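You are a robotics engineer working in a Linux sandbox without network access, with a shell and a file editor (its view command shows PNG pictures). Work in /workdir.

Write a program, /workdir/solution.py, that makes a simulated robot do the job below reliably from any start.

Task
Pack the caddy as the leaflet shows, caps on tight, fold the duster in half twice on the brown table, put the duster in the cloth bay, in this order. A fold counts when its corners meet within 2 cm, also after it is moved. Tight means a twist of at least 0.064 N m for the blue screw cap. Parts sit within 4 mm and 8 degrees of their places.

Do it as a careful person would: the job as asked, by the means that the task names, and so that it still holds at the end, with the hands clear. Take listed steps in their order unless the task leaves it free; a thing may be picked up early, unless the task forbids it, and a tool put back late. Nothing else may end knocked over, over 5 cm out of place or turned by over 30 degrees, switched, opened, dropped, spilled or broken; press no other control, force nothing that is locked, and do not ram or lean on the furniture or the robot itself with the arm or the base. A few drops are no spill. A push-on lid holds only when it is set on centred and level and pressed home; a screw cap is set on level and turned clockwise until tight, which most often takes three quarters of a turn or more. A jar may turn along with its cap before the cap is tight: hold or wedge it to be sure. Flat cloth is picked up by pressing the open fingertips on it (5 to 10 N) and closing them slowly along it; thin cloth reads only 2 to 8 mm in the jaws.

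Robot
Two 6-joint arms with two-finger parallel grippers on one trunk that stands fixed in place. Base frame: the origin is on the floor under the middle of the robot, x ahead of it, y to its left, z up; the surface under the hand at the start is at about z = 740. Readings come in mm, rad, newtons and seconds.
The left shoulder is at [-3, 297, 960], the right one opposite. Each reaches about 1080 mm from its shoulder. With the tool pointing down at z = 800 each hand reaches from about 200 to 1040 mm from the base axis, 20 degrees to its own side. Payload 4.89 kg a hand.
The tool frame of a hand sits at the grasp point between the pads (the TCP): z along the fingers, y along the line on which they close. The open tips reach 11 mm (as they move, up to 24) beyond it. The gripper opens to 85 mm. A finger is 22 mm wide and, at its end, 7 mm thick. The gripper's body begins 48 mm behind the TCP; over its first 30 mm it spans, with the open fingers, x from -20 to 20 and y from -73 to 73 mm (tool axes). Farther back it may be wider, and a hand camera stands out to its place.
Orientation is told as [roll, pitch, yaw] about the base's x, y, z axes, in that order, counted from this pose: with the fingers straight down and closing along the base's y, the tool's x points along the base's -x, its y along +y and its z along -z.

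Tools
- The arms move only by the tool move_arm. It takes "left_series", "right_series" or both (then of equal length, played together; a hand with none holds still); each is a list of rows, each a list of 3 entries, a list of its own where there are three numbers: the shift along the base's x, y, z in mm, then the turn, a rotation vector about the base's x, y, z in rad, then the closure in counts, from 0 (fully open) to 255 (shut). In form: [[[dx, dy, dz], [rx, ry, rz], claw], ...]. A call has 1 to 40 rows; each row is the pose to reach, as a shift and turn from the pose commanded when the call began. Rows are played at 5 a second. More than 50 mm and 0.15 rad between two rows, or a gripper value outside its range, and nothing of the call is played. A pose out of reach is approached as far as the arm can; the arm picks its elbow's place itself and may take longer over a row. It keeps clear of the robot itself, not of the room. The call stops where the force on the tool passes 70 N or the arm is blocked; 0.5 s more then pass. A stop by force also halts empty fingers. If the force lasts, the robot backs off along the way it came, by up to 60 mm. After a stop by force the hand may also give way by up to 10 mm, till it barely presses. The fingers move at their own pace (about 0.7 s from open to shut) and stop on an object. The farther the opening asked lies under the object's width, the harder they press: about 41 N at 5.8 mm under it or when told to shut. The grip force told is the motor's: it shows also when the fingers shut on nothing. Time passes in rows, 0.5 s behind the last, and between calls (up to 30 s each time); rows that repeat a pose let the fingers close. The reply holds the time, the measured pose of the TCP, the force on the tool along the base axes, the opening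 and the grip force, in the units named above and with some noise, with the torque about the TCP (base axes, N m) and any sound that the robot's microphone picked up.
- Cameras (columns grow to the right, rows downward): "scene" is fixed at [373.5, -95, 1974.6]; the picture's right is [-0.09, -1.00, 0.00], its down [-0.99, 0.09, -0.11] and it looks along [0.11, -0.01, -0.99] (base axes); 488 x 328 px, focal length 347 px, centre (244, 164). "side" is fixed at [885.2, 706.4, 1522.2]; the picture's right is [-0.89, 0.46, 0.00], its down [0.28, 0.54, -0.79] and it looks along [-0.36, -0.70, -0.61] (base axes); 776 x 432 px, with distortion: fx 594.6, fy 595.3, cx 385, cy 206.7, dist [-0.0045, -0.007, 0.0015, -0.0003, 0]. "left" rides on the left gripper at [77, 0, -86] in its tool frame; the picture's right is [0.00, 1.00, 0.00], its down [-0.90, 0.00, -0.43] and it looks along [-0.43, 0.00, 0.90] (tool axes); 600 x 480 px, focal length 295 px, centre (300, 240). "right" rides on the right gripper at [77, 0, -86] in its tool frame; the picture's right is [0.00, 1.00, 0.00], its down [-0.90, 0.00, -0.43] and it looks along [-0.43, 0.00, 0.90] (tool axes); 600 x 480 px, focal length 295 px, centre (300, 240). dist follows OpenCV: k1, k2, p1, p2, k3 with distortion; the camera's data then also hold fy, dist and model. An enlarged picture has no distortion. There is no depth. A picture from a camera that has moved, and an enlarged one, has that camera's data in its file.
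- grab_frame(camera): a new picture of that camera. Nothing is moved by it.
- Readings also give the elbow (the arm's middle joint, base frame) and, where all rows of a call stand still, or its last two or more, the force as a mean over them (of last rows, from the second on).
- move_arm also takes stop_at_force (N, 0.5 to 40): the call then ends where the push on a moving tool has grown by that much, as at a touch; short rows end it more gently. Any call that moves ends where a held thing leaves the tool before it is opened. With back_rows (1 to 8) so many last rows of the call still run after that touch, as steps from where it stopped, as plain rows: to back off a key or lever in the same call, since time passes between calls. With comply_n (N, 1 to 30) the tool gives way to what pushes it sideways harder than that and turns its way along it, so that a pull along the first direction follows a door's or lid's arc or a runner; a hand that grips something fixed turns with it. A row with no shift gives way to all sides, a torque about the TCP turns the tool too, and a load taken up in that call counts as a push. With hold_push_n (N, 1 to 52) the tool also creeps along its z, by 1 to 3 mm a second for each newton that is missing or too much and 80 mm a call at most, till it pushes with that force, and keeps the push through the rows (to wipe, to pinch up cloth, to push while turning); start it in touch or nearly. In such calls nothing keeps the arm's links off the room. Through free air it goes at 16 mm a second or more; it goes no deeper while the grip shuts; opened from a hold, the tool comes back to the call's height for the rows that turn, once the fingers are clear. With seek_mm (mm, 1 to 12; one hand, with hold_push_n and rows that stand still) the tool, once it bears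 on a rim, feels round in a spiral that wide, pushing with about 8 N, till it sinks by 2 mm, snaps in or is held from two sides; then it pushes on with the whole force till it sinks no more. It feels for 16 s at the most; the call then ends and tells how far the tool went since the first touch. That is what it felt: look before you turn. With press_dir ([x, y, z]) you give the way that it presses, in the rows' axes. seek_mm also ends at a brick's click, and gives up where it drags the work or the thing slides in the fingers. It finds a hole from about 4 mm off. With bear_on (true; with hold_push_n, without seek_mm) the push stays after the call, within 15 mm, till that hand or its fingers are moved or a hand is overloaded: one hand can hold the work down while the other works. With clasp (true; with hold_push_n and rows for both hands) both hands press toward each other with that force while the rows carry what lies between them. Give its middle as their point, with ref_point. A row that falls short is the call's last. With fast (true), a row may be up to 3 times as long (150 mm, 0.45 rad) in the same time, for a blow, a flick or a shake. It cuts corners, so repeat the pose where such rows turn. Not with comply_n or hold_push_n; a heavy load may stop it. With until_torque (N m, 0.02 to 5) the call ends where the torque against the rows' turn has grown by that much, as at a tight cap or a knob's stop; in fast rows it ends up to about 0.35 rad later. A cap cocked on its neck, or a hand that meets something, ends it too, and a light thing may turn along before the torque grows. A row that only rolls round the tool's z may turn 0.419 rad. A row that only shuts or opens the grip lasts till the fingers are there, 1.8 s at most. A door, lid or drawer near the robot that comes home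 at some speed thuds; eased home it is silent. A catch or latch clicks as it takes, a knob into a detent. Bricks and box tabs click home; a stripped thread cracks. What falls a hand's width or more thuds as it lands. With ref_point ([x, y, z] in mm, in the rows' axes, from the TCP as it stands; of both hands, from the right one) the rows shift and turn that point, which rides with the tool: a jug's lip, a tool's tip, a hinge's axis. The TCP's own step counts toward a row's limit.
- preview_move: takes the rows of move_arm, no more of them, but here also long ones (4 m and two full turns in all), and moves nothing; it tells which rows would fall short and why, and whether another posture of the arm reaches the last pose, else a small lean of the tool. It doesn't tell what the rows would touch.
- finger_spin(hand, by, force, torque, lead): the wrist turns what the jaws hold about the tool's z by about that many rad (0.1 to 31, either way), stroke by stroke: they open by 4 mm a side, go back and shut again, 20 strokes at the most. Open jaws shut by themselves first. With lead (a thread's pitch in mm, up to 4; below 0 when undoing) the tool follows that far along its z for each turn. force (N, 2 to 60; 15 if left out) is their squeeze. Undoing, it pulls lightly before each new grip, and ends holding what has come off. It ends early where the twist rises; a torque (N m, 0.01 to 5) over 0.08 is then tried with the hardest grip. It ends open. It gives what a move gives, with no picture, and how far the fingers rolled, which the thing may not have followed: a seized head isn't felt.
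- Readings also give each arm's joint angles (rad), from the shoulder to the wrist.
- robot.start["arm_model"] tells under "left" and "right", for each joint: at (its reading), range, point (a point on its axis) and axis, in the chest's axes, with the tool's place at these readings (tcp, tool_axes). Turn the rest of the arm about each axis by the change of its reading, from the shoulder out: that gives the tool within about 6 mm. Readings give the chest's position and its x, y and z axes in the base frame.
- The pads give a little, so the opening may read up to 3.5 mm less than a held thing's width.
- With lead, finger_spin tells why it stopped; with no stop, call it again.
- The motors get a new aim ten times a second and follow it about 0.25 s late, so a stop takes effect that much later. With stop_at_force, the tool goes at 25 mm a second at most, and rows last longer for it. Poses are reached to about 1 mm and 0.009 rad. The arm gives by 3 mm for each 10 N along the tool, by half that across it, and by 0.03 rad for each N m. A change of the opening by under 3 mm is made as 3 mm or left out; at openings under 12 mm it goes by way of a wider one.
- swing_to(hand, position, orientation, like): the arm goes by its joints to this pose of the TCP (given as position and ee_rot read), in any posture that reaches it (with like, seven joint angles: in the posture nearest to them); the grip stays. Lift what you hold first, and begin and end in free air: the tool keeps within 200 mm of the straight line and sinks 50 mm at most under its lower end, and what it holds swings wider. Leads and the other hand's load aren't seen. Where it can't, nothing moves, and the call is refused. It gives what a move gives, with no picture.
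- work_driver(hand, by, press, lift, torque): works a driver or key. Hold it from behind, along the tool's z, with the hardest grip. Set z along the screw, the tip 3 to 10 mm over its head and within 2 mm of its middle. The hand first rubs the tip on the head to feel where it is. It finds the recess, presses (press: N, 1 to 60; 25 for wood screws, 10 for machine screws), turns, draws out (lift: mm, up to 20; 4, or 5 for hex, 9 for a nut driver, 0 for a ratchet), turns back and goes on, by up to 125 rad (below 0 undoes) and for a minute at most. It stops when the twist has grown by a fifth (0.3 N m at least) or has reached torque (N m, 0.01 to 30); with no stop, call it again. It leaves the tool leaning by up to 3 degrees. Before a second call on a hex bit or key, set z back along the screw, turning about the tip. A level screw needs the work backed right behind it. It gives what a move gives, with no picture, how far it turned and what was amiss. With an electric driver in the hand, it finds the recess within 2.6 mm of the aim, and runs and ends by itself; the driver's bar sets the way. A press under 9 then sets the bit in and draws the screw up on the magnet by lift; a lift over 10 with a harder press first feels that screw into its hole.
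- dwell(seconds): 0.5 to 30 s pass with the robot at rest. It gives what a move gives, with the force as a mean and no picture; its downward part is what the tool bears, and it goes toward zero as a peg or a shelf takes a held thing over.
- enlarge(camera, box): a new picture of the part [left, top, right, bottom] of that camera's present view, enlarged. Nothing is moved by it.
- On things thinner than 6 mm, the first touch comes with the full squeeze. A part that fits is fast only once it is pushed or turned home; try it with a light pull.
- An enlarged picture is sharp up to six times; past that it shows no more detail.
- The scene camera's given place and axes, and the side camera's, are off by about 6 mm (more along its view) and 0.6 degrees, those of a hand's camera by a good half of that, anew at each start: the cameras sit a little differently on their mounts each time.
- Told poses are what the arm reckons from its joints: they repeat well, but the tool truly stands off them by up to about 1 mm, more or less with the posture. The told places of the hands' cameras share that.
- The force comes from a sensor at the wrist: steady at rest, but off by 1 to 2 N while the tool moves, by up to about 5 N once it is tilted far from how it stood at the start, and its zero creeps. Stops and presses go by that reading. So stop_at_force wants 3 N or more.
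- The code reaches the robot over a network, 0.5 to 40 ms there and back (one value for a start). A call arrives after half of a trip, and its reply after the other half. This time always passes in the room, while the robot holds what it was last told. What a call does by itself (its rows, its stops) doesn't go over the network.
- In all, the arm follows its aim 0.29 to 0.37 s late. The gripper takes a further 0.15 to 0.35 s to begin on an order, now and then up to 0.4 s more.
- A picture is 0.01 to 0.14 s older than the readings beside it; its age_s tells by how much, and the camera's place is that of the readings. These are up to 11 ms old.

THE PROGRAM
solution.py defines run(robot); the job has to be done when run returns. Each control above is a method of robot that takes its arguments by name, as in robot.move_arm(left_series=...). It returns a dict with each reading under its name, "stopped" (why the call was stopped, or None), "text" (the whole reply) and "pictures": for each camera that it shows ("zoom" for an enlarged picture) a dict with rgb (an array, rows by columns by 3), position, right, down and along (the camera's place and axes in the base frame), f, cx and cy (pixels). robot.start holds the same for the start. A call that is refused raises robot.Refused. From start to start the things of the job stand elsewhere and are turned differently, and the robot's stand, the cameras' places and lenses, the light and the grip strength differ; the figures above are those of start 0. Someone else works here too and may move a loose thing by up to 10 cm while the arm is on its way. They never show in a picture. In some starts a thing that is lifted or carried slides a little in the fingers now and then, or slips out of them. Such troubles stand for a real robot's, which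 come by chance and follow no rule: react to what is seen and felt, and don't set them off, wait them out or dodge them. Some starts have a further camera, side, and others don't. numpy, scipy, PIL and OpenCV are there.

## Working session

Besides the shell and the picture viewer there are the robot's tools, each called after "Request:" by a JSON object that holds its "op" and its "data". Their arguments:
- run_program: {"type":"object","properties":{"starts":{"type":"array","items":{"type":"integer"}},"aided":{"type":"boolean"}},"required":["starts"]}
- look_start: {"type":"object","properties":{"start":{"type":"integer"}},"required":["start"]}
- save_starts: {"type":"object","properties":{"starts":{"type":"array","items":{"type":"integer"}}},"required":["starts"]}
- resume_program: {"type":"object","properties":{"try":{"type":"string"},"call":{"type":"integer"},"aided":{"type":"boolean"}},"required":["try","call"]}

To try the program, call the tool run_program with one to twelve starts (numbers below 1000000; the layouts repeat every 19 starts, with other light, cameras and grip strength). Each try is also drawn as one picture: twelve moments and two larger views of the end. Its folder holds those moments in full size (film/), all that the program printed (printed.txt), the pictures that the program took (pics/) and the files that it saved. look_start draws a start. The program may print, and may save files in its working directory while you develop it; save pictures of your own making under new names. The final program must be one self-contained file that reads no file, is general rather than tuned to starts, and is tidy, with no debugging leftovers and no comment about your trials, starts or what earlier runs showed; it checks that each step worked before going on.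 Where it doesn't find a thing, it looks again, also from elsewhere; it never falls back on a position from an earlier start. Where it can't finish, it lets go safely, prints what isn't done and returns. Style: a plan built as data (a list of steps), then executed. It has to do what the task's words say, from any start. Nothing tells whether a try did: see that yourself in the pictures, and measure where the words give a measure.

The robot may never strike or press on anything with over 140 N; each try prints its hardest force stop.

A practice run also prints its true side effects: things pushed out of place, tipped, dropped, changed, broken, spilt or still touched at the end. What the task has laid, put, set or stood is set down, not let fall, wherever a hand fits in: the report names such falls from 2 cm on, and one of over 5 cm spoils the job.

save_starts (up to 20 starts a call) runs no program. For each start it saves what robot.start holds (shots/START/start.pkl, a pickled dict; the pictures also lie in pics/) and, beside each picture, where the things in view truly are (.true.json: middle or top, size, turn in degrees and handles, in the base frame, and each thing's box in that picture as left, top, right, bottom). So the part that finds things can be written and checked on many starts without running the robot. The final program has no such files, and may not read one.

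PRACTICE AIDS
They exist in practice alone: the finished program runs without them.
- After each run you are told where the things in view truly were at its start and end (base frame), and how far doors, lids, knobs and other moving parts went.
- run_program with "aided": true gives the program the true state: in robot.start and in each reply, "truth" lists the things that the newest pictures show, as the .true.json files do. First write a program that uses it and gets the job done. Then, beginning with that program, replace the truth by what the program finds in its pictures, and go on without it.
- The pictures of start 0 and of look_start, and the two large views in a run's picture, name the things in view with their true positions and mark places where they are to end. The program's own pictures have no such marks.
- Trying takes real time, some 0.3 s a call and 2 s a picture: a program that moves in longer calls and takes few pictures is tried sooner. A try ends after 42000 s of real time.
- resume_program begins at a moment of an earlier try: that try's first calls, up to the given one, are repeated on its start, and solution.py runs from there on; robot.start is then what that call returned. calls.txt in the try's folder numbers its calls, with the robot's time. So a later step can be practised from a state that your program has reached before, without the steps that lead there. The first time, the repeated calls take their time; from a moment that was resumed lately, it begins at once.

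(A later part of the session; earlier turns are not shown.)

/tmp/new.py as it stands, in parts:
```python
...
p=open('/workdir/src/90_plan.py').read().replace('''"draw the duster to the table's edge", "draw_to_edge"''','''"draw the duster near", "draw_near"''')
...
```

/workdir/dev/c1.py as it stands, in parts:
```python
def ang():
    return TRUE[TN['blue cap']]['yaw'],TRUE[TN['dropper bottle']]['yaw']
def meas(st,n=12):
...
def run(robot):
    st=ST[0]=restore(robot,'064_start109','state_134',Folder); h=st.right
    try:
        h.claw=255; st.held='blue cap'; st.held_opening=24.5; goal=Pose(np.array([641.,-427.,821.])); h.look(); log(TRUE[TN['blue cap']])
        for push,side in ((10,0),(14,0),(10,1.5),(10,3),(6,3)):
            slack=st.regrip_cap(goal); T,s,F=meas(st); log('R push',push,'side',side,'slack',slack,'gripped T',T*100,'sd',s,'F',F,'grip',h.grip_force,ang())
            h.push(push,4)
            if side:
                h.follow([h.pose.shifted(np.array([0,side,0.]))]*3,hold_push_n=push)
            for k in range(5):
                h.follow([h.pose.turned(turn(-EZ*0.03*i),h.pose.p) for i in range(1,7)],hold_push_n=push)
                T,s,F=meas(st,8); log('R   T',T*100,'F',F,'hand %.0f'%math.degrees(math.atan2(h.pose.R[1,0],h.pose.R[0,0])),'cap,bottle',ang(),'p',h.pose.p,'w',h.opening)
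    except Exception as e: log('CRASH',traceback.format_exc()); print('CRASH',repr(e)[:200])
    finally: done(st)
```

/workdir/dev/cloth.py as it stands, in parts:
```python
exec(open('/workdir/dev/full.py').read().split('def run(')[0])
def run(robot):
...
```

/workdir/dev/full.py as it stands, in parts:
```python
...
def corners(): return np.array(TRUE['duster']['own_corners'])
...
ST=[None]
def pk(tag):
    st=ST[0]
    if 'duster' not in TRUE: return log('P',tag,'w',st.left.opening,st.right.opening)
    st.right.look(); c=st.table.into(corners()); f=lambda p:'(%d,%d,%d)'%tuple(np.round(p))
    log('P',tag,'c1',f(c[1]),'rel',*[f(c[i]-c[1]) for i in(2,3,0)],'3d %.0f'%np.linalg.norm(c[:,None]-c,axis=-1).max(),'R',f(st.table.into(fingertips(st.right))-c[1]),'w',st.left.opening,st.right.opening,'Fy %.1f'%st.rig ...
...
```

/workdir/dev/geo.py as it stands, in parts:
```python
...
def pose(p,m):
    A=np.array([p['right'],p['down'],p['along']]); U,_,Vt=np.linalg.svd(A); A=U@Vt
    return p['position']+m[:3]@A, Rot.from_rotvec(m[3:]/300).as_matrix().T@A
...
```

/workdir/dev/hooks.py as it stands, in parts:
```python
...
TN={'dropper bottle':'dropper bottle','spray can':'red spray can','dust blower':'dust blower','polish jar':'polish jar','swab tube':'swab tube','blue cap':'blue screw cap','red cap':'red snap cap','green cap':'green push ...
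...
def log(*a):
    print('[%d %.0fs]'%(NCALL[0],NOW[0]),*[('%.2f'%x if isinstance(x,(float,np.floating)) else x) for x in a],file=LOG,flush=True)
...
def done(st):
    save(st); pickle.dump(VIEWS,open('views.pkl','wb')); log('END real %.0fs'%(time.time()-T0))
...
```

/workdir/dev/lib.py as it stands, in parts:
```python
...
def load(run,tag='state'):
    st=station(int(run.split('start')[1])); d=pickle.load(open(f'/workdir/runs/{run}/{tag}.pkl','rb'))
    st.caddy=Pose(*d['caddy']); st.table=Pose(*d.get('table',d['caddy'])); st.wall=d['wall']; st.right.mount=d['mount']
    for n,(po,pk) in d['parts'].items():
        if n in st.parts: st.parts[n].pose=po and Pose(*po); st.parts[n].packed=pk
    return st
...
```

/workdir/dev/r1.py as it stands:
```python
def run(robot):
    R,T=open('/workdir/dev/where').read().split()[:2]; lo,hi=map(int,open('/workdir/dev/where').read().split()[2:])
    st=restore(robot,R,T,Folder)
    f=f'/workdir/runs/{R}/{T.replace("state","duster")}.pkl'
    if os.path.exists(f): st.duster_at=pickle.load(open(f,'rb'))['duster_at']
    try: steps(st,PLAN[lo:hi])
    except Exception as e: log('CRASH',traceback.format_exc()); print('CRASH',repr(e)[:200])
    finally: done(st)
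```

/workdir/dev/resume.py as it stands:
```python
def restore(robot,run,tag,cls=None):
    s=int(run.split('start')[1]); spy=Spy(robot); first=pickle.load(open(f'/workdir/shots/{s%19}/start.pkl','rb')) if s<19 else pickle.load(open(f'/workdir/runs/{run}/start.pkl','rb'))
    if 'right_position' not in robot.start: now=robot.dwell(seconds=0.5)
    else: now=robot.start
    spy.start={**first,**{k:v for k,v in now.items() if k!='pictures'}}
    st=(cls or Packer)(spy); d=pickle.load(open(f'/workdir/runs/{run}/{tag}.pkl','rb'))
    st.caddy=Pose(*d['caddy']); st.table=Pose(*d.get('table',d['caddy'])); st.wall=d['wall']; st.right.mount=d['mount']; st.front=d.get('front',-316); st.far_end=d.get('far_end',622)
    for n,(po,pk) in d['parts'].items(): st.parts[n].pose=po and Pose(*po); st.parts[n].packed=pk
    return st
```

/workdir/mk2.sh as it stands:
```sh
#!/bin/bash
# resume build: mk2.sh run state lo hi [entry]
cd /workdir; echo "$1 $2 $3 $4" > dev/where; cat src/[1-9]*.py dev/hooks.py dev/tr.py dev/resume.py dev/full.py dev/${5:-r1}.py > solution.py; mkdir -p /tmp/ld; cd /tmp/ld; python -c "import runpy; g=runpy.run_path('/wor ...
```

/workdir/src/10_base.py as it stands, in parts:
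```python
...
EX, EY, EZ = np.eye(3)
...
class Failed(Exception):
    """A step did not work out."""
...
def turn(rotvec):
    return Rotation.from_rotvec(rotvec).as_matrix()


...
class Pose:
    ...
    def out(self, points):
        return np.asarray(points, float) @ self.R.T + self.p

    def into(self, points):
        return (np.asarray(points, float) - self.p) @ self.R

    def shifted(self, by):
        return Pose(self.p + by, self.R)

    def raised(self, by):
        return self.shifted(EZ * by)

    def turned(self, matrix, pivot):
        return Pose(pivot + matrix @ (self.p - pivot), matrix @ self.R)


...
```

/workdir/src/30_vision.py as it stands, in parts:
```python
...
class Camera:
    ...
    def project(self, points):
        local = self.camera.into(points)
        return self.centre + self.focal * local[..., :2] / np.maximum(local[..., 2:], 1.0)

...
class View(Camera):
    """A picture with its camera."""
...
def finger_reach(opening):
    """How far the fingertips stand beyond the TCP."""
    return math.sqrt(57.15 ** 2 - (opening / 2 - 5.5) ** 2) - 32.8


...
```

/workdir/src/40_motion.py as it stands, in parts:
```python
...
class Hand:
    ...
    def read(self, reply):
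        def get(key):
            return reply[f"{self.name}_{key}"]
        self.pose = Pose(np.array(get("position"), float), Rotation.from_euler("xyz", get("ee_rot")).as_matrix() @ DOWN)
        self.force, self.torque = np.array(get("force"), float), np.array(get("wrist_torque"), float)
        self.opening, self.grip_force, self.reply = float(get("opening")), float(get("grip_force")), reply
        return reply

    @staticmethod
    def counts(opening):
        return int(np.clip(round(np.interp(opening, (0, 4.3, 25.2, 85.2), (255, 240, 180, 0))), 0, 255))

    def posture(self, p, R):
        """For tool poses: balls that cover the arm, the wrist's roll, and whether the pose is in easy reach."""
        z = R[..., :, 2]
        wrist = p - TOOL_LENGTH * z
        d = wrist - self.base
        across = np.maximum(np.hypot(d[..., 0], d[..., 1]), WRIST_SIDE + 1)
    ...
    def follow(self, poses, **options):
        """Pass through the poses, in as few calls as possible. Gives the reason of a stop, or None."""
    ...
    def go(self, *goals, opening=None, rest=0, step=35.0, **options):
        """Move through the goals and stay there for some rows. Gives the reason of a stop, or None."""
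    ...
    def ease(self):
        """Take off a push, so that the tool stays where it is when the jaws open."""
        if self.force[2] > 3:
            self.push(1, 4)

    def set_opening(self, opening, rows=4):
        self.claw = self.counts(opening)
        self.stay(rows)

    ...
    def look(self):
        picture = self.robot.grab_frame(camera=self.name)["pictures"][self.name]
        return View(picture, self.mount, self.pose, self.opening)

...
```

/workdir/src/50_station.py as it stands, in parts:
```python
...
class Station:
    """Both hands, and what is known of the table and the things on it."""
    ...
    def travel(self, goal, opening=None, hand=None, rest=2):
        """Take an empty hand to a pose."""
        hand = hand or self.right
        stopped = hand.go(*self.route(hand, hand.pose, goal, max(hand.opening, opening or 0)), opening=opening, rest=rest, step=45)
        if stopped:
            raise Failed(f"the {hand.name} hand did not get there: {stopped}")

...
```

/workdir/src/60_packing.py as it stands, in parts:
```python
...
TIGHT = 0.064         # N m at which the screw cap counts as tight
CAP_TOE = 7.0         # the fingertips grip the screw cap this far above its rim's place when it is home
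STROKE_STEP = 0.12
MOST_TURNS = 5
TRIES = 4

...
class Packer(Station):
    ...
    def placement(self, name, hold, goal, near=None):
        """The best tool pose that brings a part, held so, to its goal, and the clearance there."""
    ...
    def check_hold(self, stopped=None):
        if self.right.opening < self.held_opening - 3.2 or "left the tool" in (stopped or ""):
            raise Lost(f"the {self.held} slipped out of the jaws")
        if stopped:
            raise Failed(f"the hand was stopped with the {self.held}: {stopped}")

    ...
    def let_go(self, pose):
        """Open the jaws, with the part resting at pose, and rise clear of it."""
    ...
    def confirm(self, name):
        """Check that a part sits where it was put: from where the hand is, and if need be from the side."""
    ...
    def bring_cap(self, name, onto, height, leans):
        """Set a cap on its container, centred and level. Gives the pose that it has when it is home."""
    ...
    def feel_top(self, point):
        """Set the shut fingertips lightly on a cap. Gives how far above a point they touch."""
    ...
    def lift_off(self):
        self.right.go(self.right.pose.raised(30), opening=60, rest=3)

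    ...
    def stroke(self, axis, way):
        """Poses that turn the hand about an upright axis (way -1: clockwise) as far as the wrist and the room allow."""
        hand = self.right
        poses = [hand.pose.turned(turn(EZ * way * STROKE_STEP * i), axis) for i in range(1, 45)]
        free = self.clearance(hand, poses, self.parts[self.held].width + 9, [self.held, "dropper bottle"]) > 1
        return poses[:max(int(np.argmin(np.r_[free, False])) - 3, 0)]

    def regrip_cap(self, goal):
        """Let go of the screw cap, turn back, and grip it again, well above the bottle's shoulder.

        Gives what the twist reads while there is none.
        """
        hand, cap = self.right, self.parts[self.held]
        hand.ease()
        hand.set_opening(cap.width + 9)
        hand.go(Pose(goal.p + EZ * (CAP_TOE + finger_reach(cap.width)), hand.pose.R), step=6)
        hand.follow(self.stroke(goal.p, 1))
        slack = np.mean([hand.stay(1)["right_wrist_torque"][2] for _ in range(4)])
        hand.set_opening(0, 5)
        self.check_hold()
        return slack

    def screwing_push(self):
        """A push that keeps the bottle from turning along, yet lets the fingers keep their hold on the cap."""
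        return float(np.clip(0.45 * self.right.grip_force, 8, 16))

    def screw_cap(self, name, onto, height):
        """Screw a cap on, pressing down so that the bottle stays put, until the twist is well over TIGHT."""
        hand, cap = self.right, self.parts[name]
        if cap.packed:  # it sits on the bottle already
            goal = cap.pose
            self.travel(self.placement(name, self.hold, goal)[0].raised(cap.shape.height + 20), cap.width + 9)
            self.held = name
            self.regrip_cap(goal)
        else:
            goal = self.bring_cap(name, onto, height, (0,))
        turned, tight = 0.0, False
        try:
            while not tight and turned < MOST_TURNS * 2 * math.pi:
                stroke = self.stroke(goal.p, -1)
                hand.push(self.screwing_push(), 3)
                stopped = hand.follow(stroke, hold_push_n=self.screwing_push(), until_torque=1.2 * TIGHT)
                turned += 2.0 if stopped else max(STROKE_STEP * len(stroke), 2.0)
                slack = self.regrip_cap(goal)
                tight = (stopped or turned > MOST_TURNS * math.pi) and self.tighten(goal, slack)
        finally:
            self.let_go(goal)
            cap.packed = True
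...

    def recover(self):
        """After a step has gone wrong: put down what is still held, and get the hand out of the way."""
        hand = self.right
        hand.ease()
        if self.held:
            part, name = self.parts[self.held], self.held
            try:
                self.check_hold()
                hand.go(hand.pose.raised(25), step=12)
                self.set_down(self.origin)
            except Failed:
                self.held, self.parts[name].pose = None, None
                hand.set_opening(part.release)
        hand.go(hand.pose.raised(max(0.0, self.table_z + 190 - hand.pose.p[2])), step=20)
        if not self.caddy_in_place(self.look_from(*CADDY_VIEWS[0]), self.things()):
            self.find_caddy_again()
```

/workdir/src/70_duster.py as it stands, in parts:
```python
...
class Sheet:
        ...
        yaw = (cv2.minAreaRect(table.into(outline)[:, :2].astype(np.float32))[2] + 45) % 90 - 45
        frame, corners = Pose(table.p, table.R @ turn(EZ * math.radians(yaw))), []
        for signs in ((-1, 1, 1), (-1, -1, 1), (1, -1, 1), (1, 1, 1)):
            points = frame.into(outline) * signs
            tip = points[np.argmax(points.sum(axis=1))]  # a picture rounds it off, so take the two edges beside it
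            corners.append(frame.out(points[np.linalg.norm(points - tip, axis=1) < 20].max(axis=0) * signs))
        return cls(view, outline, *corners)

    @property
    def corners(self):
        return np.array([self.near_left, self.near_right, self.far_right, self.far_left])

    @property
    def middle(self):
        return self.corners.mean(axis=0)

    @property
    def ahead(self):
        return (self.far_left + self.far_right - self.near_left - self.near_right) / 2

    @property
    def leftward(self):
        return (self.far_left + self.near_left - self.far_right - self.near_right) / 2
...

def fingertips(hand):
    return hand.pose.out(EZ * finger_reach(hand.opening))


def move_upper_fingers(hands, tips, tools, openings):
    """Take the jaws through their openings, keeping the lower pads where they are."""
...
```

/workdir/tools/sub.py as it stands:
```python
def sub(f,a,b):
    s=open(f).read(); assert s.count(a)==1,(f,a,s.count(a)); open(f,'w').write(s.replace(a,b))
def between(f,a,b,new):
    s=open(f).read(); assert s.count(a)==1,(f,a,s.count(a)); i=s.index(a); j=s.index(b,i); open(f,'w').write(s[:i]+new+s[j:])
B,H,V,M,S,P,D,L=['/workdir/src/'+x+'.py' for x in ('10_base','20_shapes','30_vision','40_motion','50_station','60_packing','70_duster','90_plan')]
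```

Request:
{"op": "resume_program", "data": {"try": "064_start109", "call": 173, "aided": true}}

```text
start 109: the program ran to its end; ended at 766 s after 369 calls; force stops 0; side effects: kit bottle cap is still touched; picture: runs/065_start109/film.png
truly, at the start (base frame, mm): dropper bottle middle [550.0, -209.0, 785.0], turned -4.0 degrees; red spray can middle [476.0, -188.0, 793.0], turned 39.0 degrees; dust blower middle [545.0, -346.0, 796.0], turned -104.0 degrees; polish jar middle [540.0, -460.0, 764.0], turned -78.0 degrees; swab tube middle [531.0, -547.0, 778.0], turned 34.0 degrees; soft dusting brush middle [442.0, -460.0, 759.0], turned -1.0 degrees; stiff flux brush middle [478.0, -461.0, 759.0], turned -1.0 degrees; blue screw cap middle [432.0, -92.0, 750.0], turned 159.0 degrees; red snap cap middle [461.0, -320.0, 755.0], turned -169.0 degrees; green push cap middle [538.0, -273.0, 748.0], turned 119.0 degrees; duster middle [642.0, 82.0, 741.0], its own corners [[473.0, 247.0, 742.0], [479.0, -76.0, 741.0], [802.0, -76.0, 741.0], [796.0, 247.0, 741.0]], 100% lying open; brown table top [744.0, -170.0, 740.0], turned -90.0 degrees; cloth bay top [709.0, -283.0, 746.0], turned -90.0 degrees; brush rest middle [461.0, -446.0, 749.0], turned -91.0 degrees; teal caddy middle [709.0, -360.0, 766.0], turned -90.0 degrees
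truly, at the end (base frame, mm): dropper bottle middle [641.0, -426.0, 791.0], turned 164.0 degrees; red spray can middle [641.0, -499.0, 799.0], turned 39.0 degrees; dust blower middle [709.0, -427.0, 802.0], turned -104.0 degrees; polish jar middle [710.0, -499.0, 770.0], turned -78.0 degrees; swab tube middle [777.0, -498.0, 784.0], turned 31.0 degrees; soft dusting brush middle [442.0, -460.0, 759.0], turned -1.0 degrees; stiff flux brush middle [478.0, -461.0, 759.0], turned -1.0 degrees; blue screw cap middle [641.0, -426.0, 831.0], turned -29.0 degrees; red snap cap middle [641.0, -499.0, 844.0], turned -176.0 degrees; green push cap middle [777.0, -498.0, 820.0], turned 115.0 degrees; duster middle [642.0, 82.0, 741.0], its own corners [[473.0, 247.0, 742.0], [479.0, -76.0, 741.0], [802.0, -76.0, 741.0], [796.0, 247.0, 741.0]], 100% lying open; brown table top [744.0, -170.0, 740.0], turned -90.0 degrees; cloth bay top [710.0, -282.0, 746.0], turned -90.0 degrees; teal caddy middle [710.0, -359.0, 766.0], turned -90.0 degrees; brush rest middle [461.0, -446.0, 749.0], turned -91.0 degrees; cleaning kit leaflet middle [948.0, -380.0, 873.0], turned -90.0 degrees
truly, parts that move: mailer right front ear turns from 90 (shut) to 0 (open) degrees: -0 at the start, -0 to -0 on the way, -0 at the end; mailer right inner wall turns from 90 (shut) to 0 (open) degrees: 0 at the start, 0 to 0 on the way, 0 at the end
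```

```bash
cd /workdir; grep "\] R " runs/065_start109/log.txt | sed 's/^\[[0-9]* [0-9]*s\] //; s/  */ /g' | cut -c1-170
```

```text
R push 10 side 0 slack -0.00 gripped T [ 0. -12.25 -0.5 ] sd 0.01 F [-0.67 0.12 0.24] grip 21.70 (167.0, -8.0)
R T [ -6.88 -12. 0.88] F [-0.1 0.3 9.74] hand -65 cap,bottle (154.0, -18.0) p [ 641.1 -427. 850.4] w 23.90
R T [ 6.88 -15.75 -0.75] F [-0.21 -0.67 8.29] hand -75 cap,bottle (143.0, -24.0) p [ 640.6 -426.9 850.1] w 23.90
R T [ 0.25 -18.87 0.88] F [-0.28 0.46 10.1 ] hand -86 cap,bottle (133.0, -34.0) p [ 641.9 -427.4 850.2] w 23.90
R T [ -0.13 -13.38 -0.88] F [-0.15 0.14 10.02] hand -96 cap,bottle (123.0, -44.0) p [ 641.6 -427. 850. ] w 23.90
R T [ -4.25 -13.63 0. ] F [-0.65 -0.24 9.51] hand -106 cap,bottle (112.0, -55.0) p [ 641.6 -426.8 850.2] w 23.90
R push 14 side 0 slack -0.01 gripped T [ -7.33 -12.25 -1. ] sd 0.00 F [-0.84 0.41 0.32] grip 21.60 (112.0, -55.0)
R T [ 1.5 -11.88 0. ] F [-1.11 0.44 9.88] hand -61 cap,bottle (112.0, -55.0) p [ 641.5 -427.2 846.1] w 24.50
R T [ 9.62 -7.75 -0.88] F [-1.09 0.61 14.67] hand -72 cap,bottle (108.0, -59.0) p [ 642. -427.2 844.3] w 23.60
R T [ 6.88 -17.75 -0.12] F [-0.75 0.35 12.52] hand -82 cap,bottle (99.0, -68.0) p [ 641.9 -427.2 844.2] w 23.90
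R T [ 5.5 -7.75 -0.38] F [-1.16 -0.69 12.45] hand -93 cap,bottle (89.0, -78.0) p [ 641.2 -426.7 844. ] w 23.90
R T [ -0.75 -13.63 -0.12] F [-0.35 -0.67 14.14] hand -103 cap,bottle (79.0, -88.0) p [ 641.7 -427. 843.9] w 23.90
R push 10 side 1.50 slack 0.01 gripped T [ 2.33 -5.83 0.92] sd 0.00 F [-0.57 -0.36 0.15] grip 22.00 (79.0, -88.0)
R T [-1.25 -9.12 0.38] F [-1.4 -1.75 8.22] hand -58 cap,bottle (78.0, -90.0) p [ 642. -426.4 849.2] w 24.50
R T [ -9.13 -13.12 1.75] F [-2.1 -1.88 10.45] hand -68 cap,bottle (74.0, -93.0) p [ 641.7 -426.4 848.2] w 23.90
R T [ -0.5 -10.5 -0.25] F [-2.62 -1.29 10.71] hand -79 cap,bottle (65.0, -103.0) p [ 641.9 -426.4 848.1] w 23.90
R T [ -4.5 -10.75 1.62] F [-0.89 -1.31 10.38] hand -89 cap,bottle (55.0, -112.0) p [ 641.8 -426.5 847.8] w 23.60
R T [-3.62 -5.5 1.12] F [-2.51 -1.16 10.24] hand -99 cap,bottle (45.0, -122.0) p [ 642.2 -426.5 847.8] w 23.60
R push 10 side 3 slack -0.00 gripped T [ -1.42 -10. -0.17] sd 0.00 F [-0.71 -0.03 0.65] grip 21.70 (45.0, -123.0)
R T [ 10.62 -13.12 1.25] F [-1.68 -2.49 8.39] hand -62 cap,bottle (44.0, -123.0) p [ 642.2 -425.1 849.9] w 23.90
R T [ 5.75 -25. 0.25] F [-1.91 -2.35 10.8 ] hand -72 cap,bottle (36.0, -132.0) p [ 641.9 -425.4 849.5] w 23.60
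R T [-3.75 -9.87 1.75] F [-1.66 -1.75 8.96] hand -82 cap,bottle (26.0, -141.0) p [ 642.1 -425.5 849.5] w 23.60
R T [-10. 3.88 1.88] F [-1.27 -3.21 10.72] hand -92 cap,bottle (16.0, -151.0) p [ 641.8 -425.2 849.4] w 23.60
R T [-17.12 -1.88 0. ] F [-1.02 -1.13 8.01] hand -103 cap,bottle (6.0, -162.0) p [ 642.2 -425.6 849.5] w 23.60
R push 6 side 3 slack 0.00 gripped T [-0.75 -6.42 0.08] sd 0.00 F [-0.52 -0.08 0.34] grip 21.80 (5.0, -162.0)
R T [-10.87 2.25 0.75] F [ 0.31 -1.13 6.4 ] hand -58 cap,bottle (-4.0, -171.0) p [ 641.3 -424.6 851.6] w 24.80
R T [ 4.38 -6.62 0.25] F [-0.69 -2.35 6.36] hand -68 cap,bottle (-13.0, 180.0) p [ 641.1 -424.6 851.5] w 24.80
R T [ 5.62 -12.12 2. ] F [-0.51 -1.6 5.61] hand -78 cap,bottle (-19.0, 173.0) p [ 642. -423.9 850.9] w 24.80
R T [ -4.87 -15.38 -0.12] F [-0.92 -0.26 5.56] hand -89 cap,bottle (-20.0, 173.0) p [ 641.7 -424. 850.1] w 23.90
R T [ 7.5 -29.38 0.12] F [ 0.03 -1.57 5. ] hand -99 cap,bottle (-29.0, 164.0) p [ 641.5 -424.6 850. ] w 23.90
```

```bash
cd /workdir; cat > dev/c2.py <<'E'
def ang():
    ST[0].right.look(); a,b=TRUE[TN['blue cap']]['yaw'],TRUE[TN['dropper bottle']]['yaw']; return 'cap %d rel %d'%(a,(a-b)%360)
def yaw(h): return math.degrees(math.atan2(h.pose.R[1,0],h.pose.R[0,0]))
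def run(robot):
    st=ST[0]=restore(robot,'064_start109','state_134',Folder); h=st.right
    try:
        h.claw=255; st.held='blue cap'; st.held_opening=24.5; goal=Pose(np.array([641.,-427.,821.])); push=9.7; log('R',ang())
        st.regrip_cap(goal); h.push(push,3)
        for k in range(16):
            s=h.follow([h.pose.turned(turn(-EZ*0.05*i),goal.p) for i in range(1,4)],hold_push_n=push); log('R step Tz',h.torque[2],'hand %.0f'%yaw(h),ang())
        for push,side,step in ((9.7,0,.12),(9.7,0,.04),(9.7,3,.12),(6,0,.12)):
            st.regrip_cap(goal); h.push(push,4); log('R == push',push,'side',side,'step',step,ang())
            if side: h.follow([h.pose.shifted(np.array([0,side,0.]))]*3,hold_push_n=push)
            for ut in (.06,.08,.1,.12,.15,.18,.22):
                y=yaw(h); s=h.follow([h.pose.turned(turn(-EZ*step*i),h.pose.p) for i in range(1,int(.62/step)+1)],hold_push_n=push,until_torque=ut)
                log('R   ut',ut,'STOP' if s else 'none','turned %.0f'%((y-yaw(h))%360),'Tz',h.torque[2],ang(),'z',h.pose.p[2]); st.robot.dwell(seconds=1)
    except Exception as e: log('CRASH',traceback.format_exc()); print('CRASH',repr(e)[:200])
    finally: done(st)
E
./mk2.sh 064_start109 state_134 9 10 c2
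```

```text
loads ['screw the blue cap on the dropper bottle']
```

Request:
{"op": "resume_program", "data": {"try": "064_start109", "call": 172, "aided": true}}

```text
start 109: the program ran to its end; ended at 560 s after 173 calls; force stops 0; side effects: kit bottle cap is still touched; picture: runs/066_start109/film.png
truly, at the start (base frame, mm): dropper bottle middle [550.0, -209.0, 785.0], turned -4.0 degrees; red spray can middle [476.0, -188.0, 793.0], turned 39.0 degrees; dust blower middle [545.0, -346.0, 796.0], turned -104.0 degrees; polish jar middle [540.0, -460.0, 764.0], turned -78.0 degrees; swab tube middle [531.0, -547.0, 778.0], turned 34.0 degrees; soft dusting brush middle [442.0, -460.0, 759.0], turned -1.0 degrees; stiff flux brush middle [478.0, -461.0, 759.0], turned -1.0 degrees; blue screw cap middle [432.0, -92.0, 750.0], turned 159.0 degrees; red snap cap middle [461.0, -320.0, 755.0], turned -169.0 degrees; green push cap middle [538.0, -273.0, 748.0], turned 119.0 degrees; duster middle [642.0, 82.0, 741.0], its own corners [[473.0, 247.0, 742.0], [479.0, -76.0, 741.0], [802.0, -76.0, 741.0], [796.0, 247.0, 741.0]], 100% lying open; brown table top [744.0, -170.0, 740.0], turned -90.0 degrees; cloth bay top [709.0, -283.0, 746.0], turned -90.0 degrees; brush rest middle [461.0, -446.0, 749.0], turned -91.0 degrees; teal caddy middle [709.0, -360.0, 766.0], turned -90.0 degrees
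truly, at the end (base frame, mm): dropper bottle middle [642.0, -427.0, 791.0], turned -25.0 degrees; red spray can middle [641.0, -500.0, 799.0], turned 39.0 degrees; dust blower middle [709.0, -427.0, 802.0], turned -103.0 degrees; polish jar middle [710.0, -500.0, 770.0], turned -78.0 degrees; swab tube middle [777.0, -499.0, 784.0], turned 31.0 degrees; soft dusting brush middle [442.0, -460.0, 759.0], turned -1.0 degrees; stiff flux brush middle [478.0, -461.0, 759.0], turned -1.0 degrees; blue screw cap middle [642.0, -427.0, 831.0], turned 142.0 degrees; red snap cap middle [641.0, -500.0, 844.0], turned -175.0 degrees; green push cap middle [777.0, -499.0, 820.0], turned 115.0 degrees; duster middle [642.0, 82.0, 741.0], its own corners [[473.0, 247.0, 742.0], [479.0, -76.0, 741.0], [802.0, -76.0, 741.0], [796.0, 247.0, 741.0]], 100% lying open; brown table top [744.0, -170.0, 740.0], turned -90.0 degrees; cloth bay top [709.0, -283.0, 746.0], turned -90.0 degrees; teal caddy middle [709.0, -360.0, 766.0], turned -90.0 degrees; brush rest middle [461.0, -446.0, 749.0], turned -91.0 degrees; cleaning kit leaflet middle [948.0, -380.0, 873.0], turned -90.0 degrees
truly, parts that move: mailer right front ear turns from 90 (shut) to 0 (open) degrees: -0 at the start, -0 to -0 on the way, -0 at the end; mailer right inner wall turns from 90 (shut) to 0 (open) degrees: 0 at the start, 0 to 0 on the way, 0 at the end
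```

```bash
cd /workdir; grep "\] R \|CRASH" runs/066_start109/log.txt | sed 's/^\[[0-9]* [0-9]*s\] R //; s/  */ /g' | cut -c1-170
```

```text
cap -80 rel 290
step Tz 0.00 hand -60 cap -96 rel 275
step Tz 0.01 hand -69 cap -105 rel 266
step Tz 0.01 hand -78 cap -113 rel 258
step Tz 0.01 hand -86 cap -122 rel 249
step Tz 0.01 hand -95 cap -131 rel 240
step Tz 0.00 hand -103 cap -139 rel 232
step Tz -0.01 hand -112 cap -148 rel 224
step Tz 0.00 hand -120 cap -156 rel 216
step Tz 0.01 hand -129 cap -165 rel 207
step Tz -0.02 hand -138 cap -173 rel 199
step Tz 0.01 hand -146 cap 178 rel 191
step Tz 0.03 hand -155 cap 169 rel 183
step Tz 0.04 hand -163 cap 161 rel 176
step Tz 0.06 hand -172 cap 152 rel 170
step Tz 0.05 hand 179 cap 143 rel 167
step Tz 0.07 hand 171 cap 135 rel 167
== push 9.70 side 0 step 0.12 cap 134 rel 167
 ut 0.06 STOP turned 1 Tz -0.02 cap 134 rel 168 z 850.90
 ut 0.08 STOP turned 5 Tz 0.00 cap 131 rel 167 z 850.20
 ut 0.10 STOP turned 6 Tz 0.00 cap 129 rel 167 z 849.30
 ut 0.12 STOP turned 9 Tz 0.01 cap 127 rel 167 z 847.90
 ut 0.15 STOP turned 24 Tz -0.02 cap 119 rel 167 z 845.40
 ut 0.18 STOP turned 10 Tz -0.02 cap 109 rel 167 z 845.30
 ut 0.22 none turned 33 Tz 0.13 cap 77 rel 167 z 845.10
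== push 9.70 side 0 step 0.04 cap 76 rel 167
 ut 0.06 STOP turned 1 Tz 0.00 cap 78 rel 168 z 850.60
 ut 0.08 STOP turned 15 Tz -0.02 cap 76 rel 167 z 848.70
 ut 0.10 STOP turned 1 Tz -0.01 cap 75 rel 167 z 848.60
 ut 0.12 STOP turned 2 Tz -0.02 cap 73 rel 167 z 848.60
 ut 0.15 STOP turned 2 Tz -0.01 cap 71 rel 167 z 848.60
 ut 0.18 STOP turned 3 Tz -0.03 cap 69 rel 167 z 848.50
 ut 0.22 none turned 34 Tz 0.09 cap 35 rel 167 z 848.40
== push 9.70 side 3 step 0.12 cap 34 rel 167
 ut 0.06 STOP turned 2 Tz -0.01 cap 32 rel 167 z 850.80
 ut 0.08 STOP turned 5 Tz -0.02 cap 29 rel 167 z 850.40
 ut 0.10 STOP turned 8 Tz -0.02 cap 21 rel 167 z 850.10
 ut 0.12 STOP turned 7 Tz 0.01 cap 19 rel 167 z 848.90
 ut 0.15 STOP turned 25 Tz 0.01 cap 12 rel 168 z 846.70
 ut 0.18 STOP turned 33 Tz -0.02 cap -20 rel 167 z 846.70
 ut 0.22 none turned 34 Tz 0.13 cap -54 rel 167 z 846.50
== push 6 side 0 step 0.12 cap -54 rel 167
 ut 0.06 STOP turned 5 Tz 0.01 cap -59 rel 167 z 851.80
 ut 0.08 STOP turned 12 Tz 0.00 cap -70 rel 167 z 851.50
 ut 0.10 STOP turned 11 Tz -0.02 cap -81 rel 167 z 851.40
 ut 0.12 none turned 34 Tz 0.05 cap -115 rel 167 z 851.30
 ut 0.15 none turned 34 Tz 0.09 cap -149 rel 167 z 851.40
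 ut 0.18 none turned 34 Tz 0.07 cap 177 rel 167 z 851.40
 ut 0.22 none turned 35 Tz 0.06 cap 142 rel 167 z 851.40
```

```bash
cd /workdir; python - <<'E'
exec(open('/workdir/tools/sub.py').read())
s=open(P).read()
a=s.index('    def regrip_cap(self, goal):'); b=s.index('    def recover(self):')
s=s[:a]+'''    def regrip_cap(self, goal):
        """Let go of the screw cap, turn back, and grip it again, well above the bottle's shoulder."""
        hand, cap = self.right, self.parts[self.held]
        hand.ease()
        hand.set_opening(cap.width + 9)
        hand.go(Pose(goal.p + EZ * (CAP_TOE + finger_reach(cap.width)), hand.pose.R), step=6)
        hand.follow(self.stroke(goal.p, 1))
        hand.set_opening(0, 5)
        self.check_hold()

    def twist_cap(self, poses, torque):
        """Turn the cap through the poses. Tells whether the twist has reached a torque.

        The push keeps the bottle from turning along, yet lets the fingers keep their hold on the cap.
        """
        hand = self.right
        push = float(np.clip(0.45 * hand.grip_force, 8, 16))
        hand.push(push, 3)
        poses = [Pose(hand.pose.p * EZ + pose.p * (1, 1, 0), pose.R) for pose in poses]
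        return "torque" in (hand.follow(poses, hold_push_n=push, until_torque=torque) or "")

    def tighten(self, goal):
        """Turn on slowly, as far as the bottle's own hold allows. Tells whether the twist is well over TIGHT then."""
        hand = self.right
        for torque in (3 * TIGHT, 1.5 * TIGHT):
            self.regrip_cap(goal)
            if self.twist_cap([hand.pose.turned(turn(-EZ * 0.04 * i), goal.p) for i in range(1, 16)], torque):
                return fingertips(hand)[2] > goal.p[2]  # any lower, and they may have borne on the bottle
        return False

    def screw_cap(self, name, onto, height):
        """Screw a cap on until it is tight, and feel that it is home."""
        hand, cap = self.right, self.parts[name]
        if cap.packed:  # it sits on the bottle already
            goal = cap.pose
            self.travel(self.placement(name, self.hold, goal)[0].raised(cap.shape.height + 20), cap.width + 9)
            self.held = name
            self.regrip_cap(goal)
        else:
            goal = self.bring_cap(name, onto, height, (0,))
        try:
            for _ in range(MOST_STROKES):
                tight = self.twist_cap(self.stroke(goal.p, -1), 1.2 * TIGHT) and self.tighten(goal)
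                if tight:
                    break
                self.regrip_cap(goal)
        finally:
            self.let_go(goal)
            cap.packed = True
        proud = self.feel_top(goal.out(EZ * cap.shape.height))
        self.lift_off()
        if not tight or proud > 2 or not self.confirm(name):
            raise Failed(f"the {name} is not home and tight")

'''+s[b:]
s=s.replace('MOST_TURNS = 5\n','MOST_STROKES = 14\n')
s=s.replace("        poses = [Pose(hand.pose.p * EZ + pose.p * (1, 1, 0), pose.R) for pose in poses]\n","")
open(P,'w').write(s)
sub(D,'''def fingertips(hand):
    return hand.pose.out(EZ * finger_reach(hand.opening))


''','')
sub(M,'''    @staticmethod
    def counts(opening):''','''    @property
    def tips(self):
        """The point between the fingertips."""
        return self.pose.out(EZ * finger_reach(self.opening))

    @staticmethod
    def counts(opening):''')
import re
for f in (D,P,'/workdir/dev/full.py'):
    s=open(f).read(); s=re.sub(r'fingertips\(((?:self\.|st\.)?\w+)\)',r'\1.tips',s); open(f,'w').write(s)
E
grep -n "\.tips\|fingertips(" src/*.py dev/full.py | cut -c1-150; for s in 100 101 102 105 107 109; do python -c "
import pickle; print($s,list(pickle.load(open('/workdir/runs/064_start$s/start.pkl','rb'))['pictures']))"; grep "===== fold the duster in half again\|hooked\|P down" runs/064_start$s/log.txt | head -4| cut -c1-30 | tr '\n' ' '; echo; done
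```

```text
src/60_packing.py:466:                return hand.tips[2] > goal.p[2]  # any lower, and they may have borne on the bottle
src/70_duster.py:287:            shift = place - way * short + EZ * height - hand.tips
src/70_duster.py:383:        goals = [place(hand, hand.tips) for hand in hands]
src/70_duster.py:384:        goals[0] = goals[1] + unit(goals[0] - goals[1]) * (norm(self.left.tips - self.right.tips) - 9)
src/70_duster.py:385:        paths = [self.roll_over(hand, hand.tips, hand.pose.R, goal) for hand, goal in zip(hands, goals)]
dev/full.py:26:    log('P',tag,'c1',f(c[1]),'rel',*[f(c[i]-c[1]) for i in(2,3,0)],'3d %.0f'%np.linalg.norm(c[:,None]-c,axis=-1).max(),'R',f(st.table.i
100 ['scene', 'right', 'left', 'side']
[340 790s] ===== fold the dust [352 826s] hooked 85.20 2.40 [360 848s] hooked 3.20 2.40 [364 856s] P down c1 (-24,341, 
101 ['scene', 'right', 'left', 'side']
[335 756s] ===== fold the dust [347 791s] hooked 84.70 2.30 [355 813s] hooked 8.70 2.30 [359 821s] P down c1 (-15,342, 
102 ['scene', 'right', 'left', 'side']
[309 687s] ===== fold the dust [321 722s] hooked 85.30 2.30 [329 744s] hooked 4.40 2.30 [333 753s] P down c1 (-22,292, 
105 ['scene', 'right', 'left', 'side']
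[303 684s] ===== fold the dust [315 719s] hooked 84.80 2.40 [323 741s] hooked 4.40 2.40 [327 750s] P down c1 (-27,393, 
107 ['scene', 'right', 'left', 'side']
[308 695s] ===== fold the dust [320 730s] hooked 84.80 2.80 [328 752s] hooked 2.80 2.80 [332 760s] P down c1 (-20,401, 
109 ['scene', 'right', 'left', 'side']
[450 902s] ===== fold the dust [462 937s] hooked 84.30 2.50 [470 959s] hooked 8.40 2.50 [474 967s] P down c1 (-12,291, 
```

```bash
cd /workdir; cat > dev/r3.py <<'E'
SH=[]
def shot(tag):
    st=ST[0]; r=st.robot.r; c=corners()[1]; ims=[]
    for cam,mg in(('side',150),('scene',150)):
        p=FIRST['pictures'].get(cam)
        if p is None: continue
        v=View(p); mid=np.r_[c[:2]+(-70,80),755]; u=v.project(mid); hw=v.focal[0]*mg/v.camera.into(mid)[2]; a=v.height/v.width
        z=r.enlarge(camera=cam,box=[int(x) for x in(u[0]-hw,u[1]-hw*a*1.0,u[0]+hw,u[1]+hw*a*1.0)])['pictures']['zoom']['rgb']; ims.append(cv2.resize(z,(480,290)))
    im=np.vstack(ims+[cv2.resize(st.right.look().rgb,(480,384))]); im=np.ascontiguousarray(im); cv2.putText(im,tag,(5,20),0,.7,(255,0,0),2); SH.append(im); cv2.imwrite('shots.jpg',np.hstack(SH)[...,::-1])
_m3=move_upper_fingers
def move_upper_fingers(hands,tips,tools,openings):
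    if len(hands)==2: shot('down')
    r=_m3(hands,tips,tools,openings)
    if len(hands)==2: pk('opened'); shot('opened')
    return r
_pl=Station.park_left
def pl(s):
    if SH: pk('clear'); shot('clear')
    _pl(s)
Station.park_left=pl
exec(open('/workdir/dev/r1.py').read())
FIRST=pickle.load(open('/workdir/runs/%s/start.pkl'%open('/workdir/dev/where').read().split()[0],'rb'))
E
./mk2.sh 064_start107 state_308 15 16 r3
```

```text
loads ['fold the duster in half again']
```

Request:
{"op": "resume_program", "data": {"try": "064_start107", "call": 308, "aided": true}}

```text
start 107: the program ran to its end; ended at 777 s after 41 calls; force stops 0; side effects: none; picture: runs/067_start107/film.png
truly, at the start (base frame, mm): dropper bottle middle [580.0, -298.0, 785.0], turned -116.0 degrees; red spray can middle [547.0, -406.0, 793.0], turned -128.0 degrees; dust blower middle [590.0, -515.0, 796.0], turned -100.0 degrees; polish jar middle [600.0, -629.0, 764.0], turned 131.0 degrees; swab tube middle [560.0, -739.0, 778.0], turned 141.0 degrees; soft dusting brush middle [481.0, -615.0, 759.0], turned 6.0 degrees; stiff flux brush middle [517.0, -612.0, 759.0], turned 6.0 degrees; blue screw cap middle [519.0, -305.0, 750.0], turned -83.0 degrees; red snap cap middle [492.0, -727.0, 755.0], turned -5.0 degrees; green push cap middle [498.0, -472.0, 748.0], turned -100.0 degrees; duster middle [683.0, -79.0, 741.0], its own corners [[513.0, 85.0, 742.0], [521.0, -238.0, 741.0], [844.0, -237.0, 741.0], [837.0, 86.0, 741.0]], 100% lying open; brown table top [794.0, -320.0, 740.0], turned -90.0 degrees; cloth bay top [759.0, -433.0, 746.0], turned -90.0 degrees; label middle [702.0, 225.0, 815.0], turned -90.0 degrees; wire reel middle [554.0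, 245.0, 750.0], turned -90.0 degrees; label feeder middle [745.0, 225.0, 777.0], turned -90.0 degrees
truly, at the end (base frame, mm): dropper bottle middle [692.0, -578.0, 791.0], turned -138.0 degrees; red spray can middle [692.0, -650.0, 799.0], turned -127.0 degrees; dust blower middle [759.0, -579.0, 802.0], turned -100.0 degrees; polish jar middle [759.0, -650.0, 770.0], turned 120.0 degrees; swab tube middle [828.0, -651.0, 784.0], turned 140.0 degrees; soft dusting brush middle [829.0, -559.0, 816.0], turned -117.0 degrees; stiff flux brush middle [829.0, -603.0, 816.0], turned 10.0 degrees; blue screw cap middle [692.0, -578.0, 831.0], turned -104.0 degrees; red snap cap middle [692.0, -650.0, 844.0], turned -4.0 degrees; green push cap middle [828.0, -651.0, 820.0], turned -104.0 degrees; duster middle [660.0, -35.0, 747.0], its own corners [[737.0, -106.0, 744.0], [738.0, -109.0, 741.0], [735.0, -113.0, 743.0], [726.0, -105.0, 749.0]], 25% lying open; brown table top [794.0, -320.0, 740.0], turned -90.0 degrees; cloth bay top [759.0, -433.0, 746.0], turned -90.0 degrees; label middle [701.0, 229.0, 815.0], turned -91.0 degrees; mailer front wall middle [516.0, 560.0, 741.0], turned to 0.0 degrees (shut 90.0, open 0.0); label feeder middle [744.0, 228.0, 777.0], turned -91.0 degrees
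truly, parts that move: mailer right front ear turns from 90 (shut) to 0 (open) degrees: -0 at the start, -0 to -0 on the way, -0 at the end; mailer right outer wall turns from 90 (shut) to 0 (open) degrees: -0 at the start, -0 to -0 on the way, -0 at the end; mailer right wall top turns from 90 (shut) to 0 (open) degrees: 0 at the start, 0 to 0 on the way, 0 at the end; mailer front wall turns from 90 (shut) to 0 (open) degrees: 0 at the start, 0 to 0 on the way, 0 at the end; mailer left front ear turns from 90 (shut) to 0 (open) degrees: -0 at the start, -0 to -0 on the way, -0 at the end; mailer right inner wall turns from 90 (shut) to 0 (open) degrees: 0 at the start, 0 to 0 on the way, 0 at the end
```

```bash
cd /workdir; grep "\] P \|CRASH\|## seen\|Error" runs/067_start107/log.txt | cut -c1-170
```

```text
[3 707s] ## seen 326x162 3d 324 c1 [-12, 398, 2] rel [[-5, -1, 12], [-318, -3, 7], [-324, -8, -1]] top 757 open 0.51 w 84.80
[25 761s] P down c1 (-20,400,2) rel (-3,-3,3) (-23,13,28) (-13,11,30) 3d 38 R (-22,32,10) w 2.80 2.40 Fy -1.1 x -0.99 -0.99
[27 762s] P opened c1 (-20,401,2) rel (-3,-4,2) (-15,12,29) (-2,11,30) 3d 35 R (-21,37,18) w 20.00 19.60 Fy -1.4 x -0.99 -0.99
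[31 766s] P clear c1 (-20,401,2) rel (-3,-4,2) (-12,4,8) (-1,3,3) 3d 15 R (-22,-7,117) w 20.00 19.60 Fy -0.9 x -0.99 -0.99
[35 777s] ## seen 153x166 3d 15 c1 [-20, 401, 2] rel [[-3, -4, 2], [-12, 4, 8], [-1, 3, 3]] top 779 open 0.25 w 85.20
```

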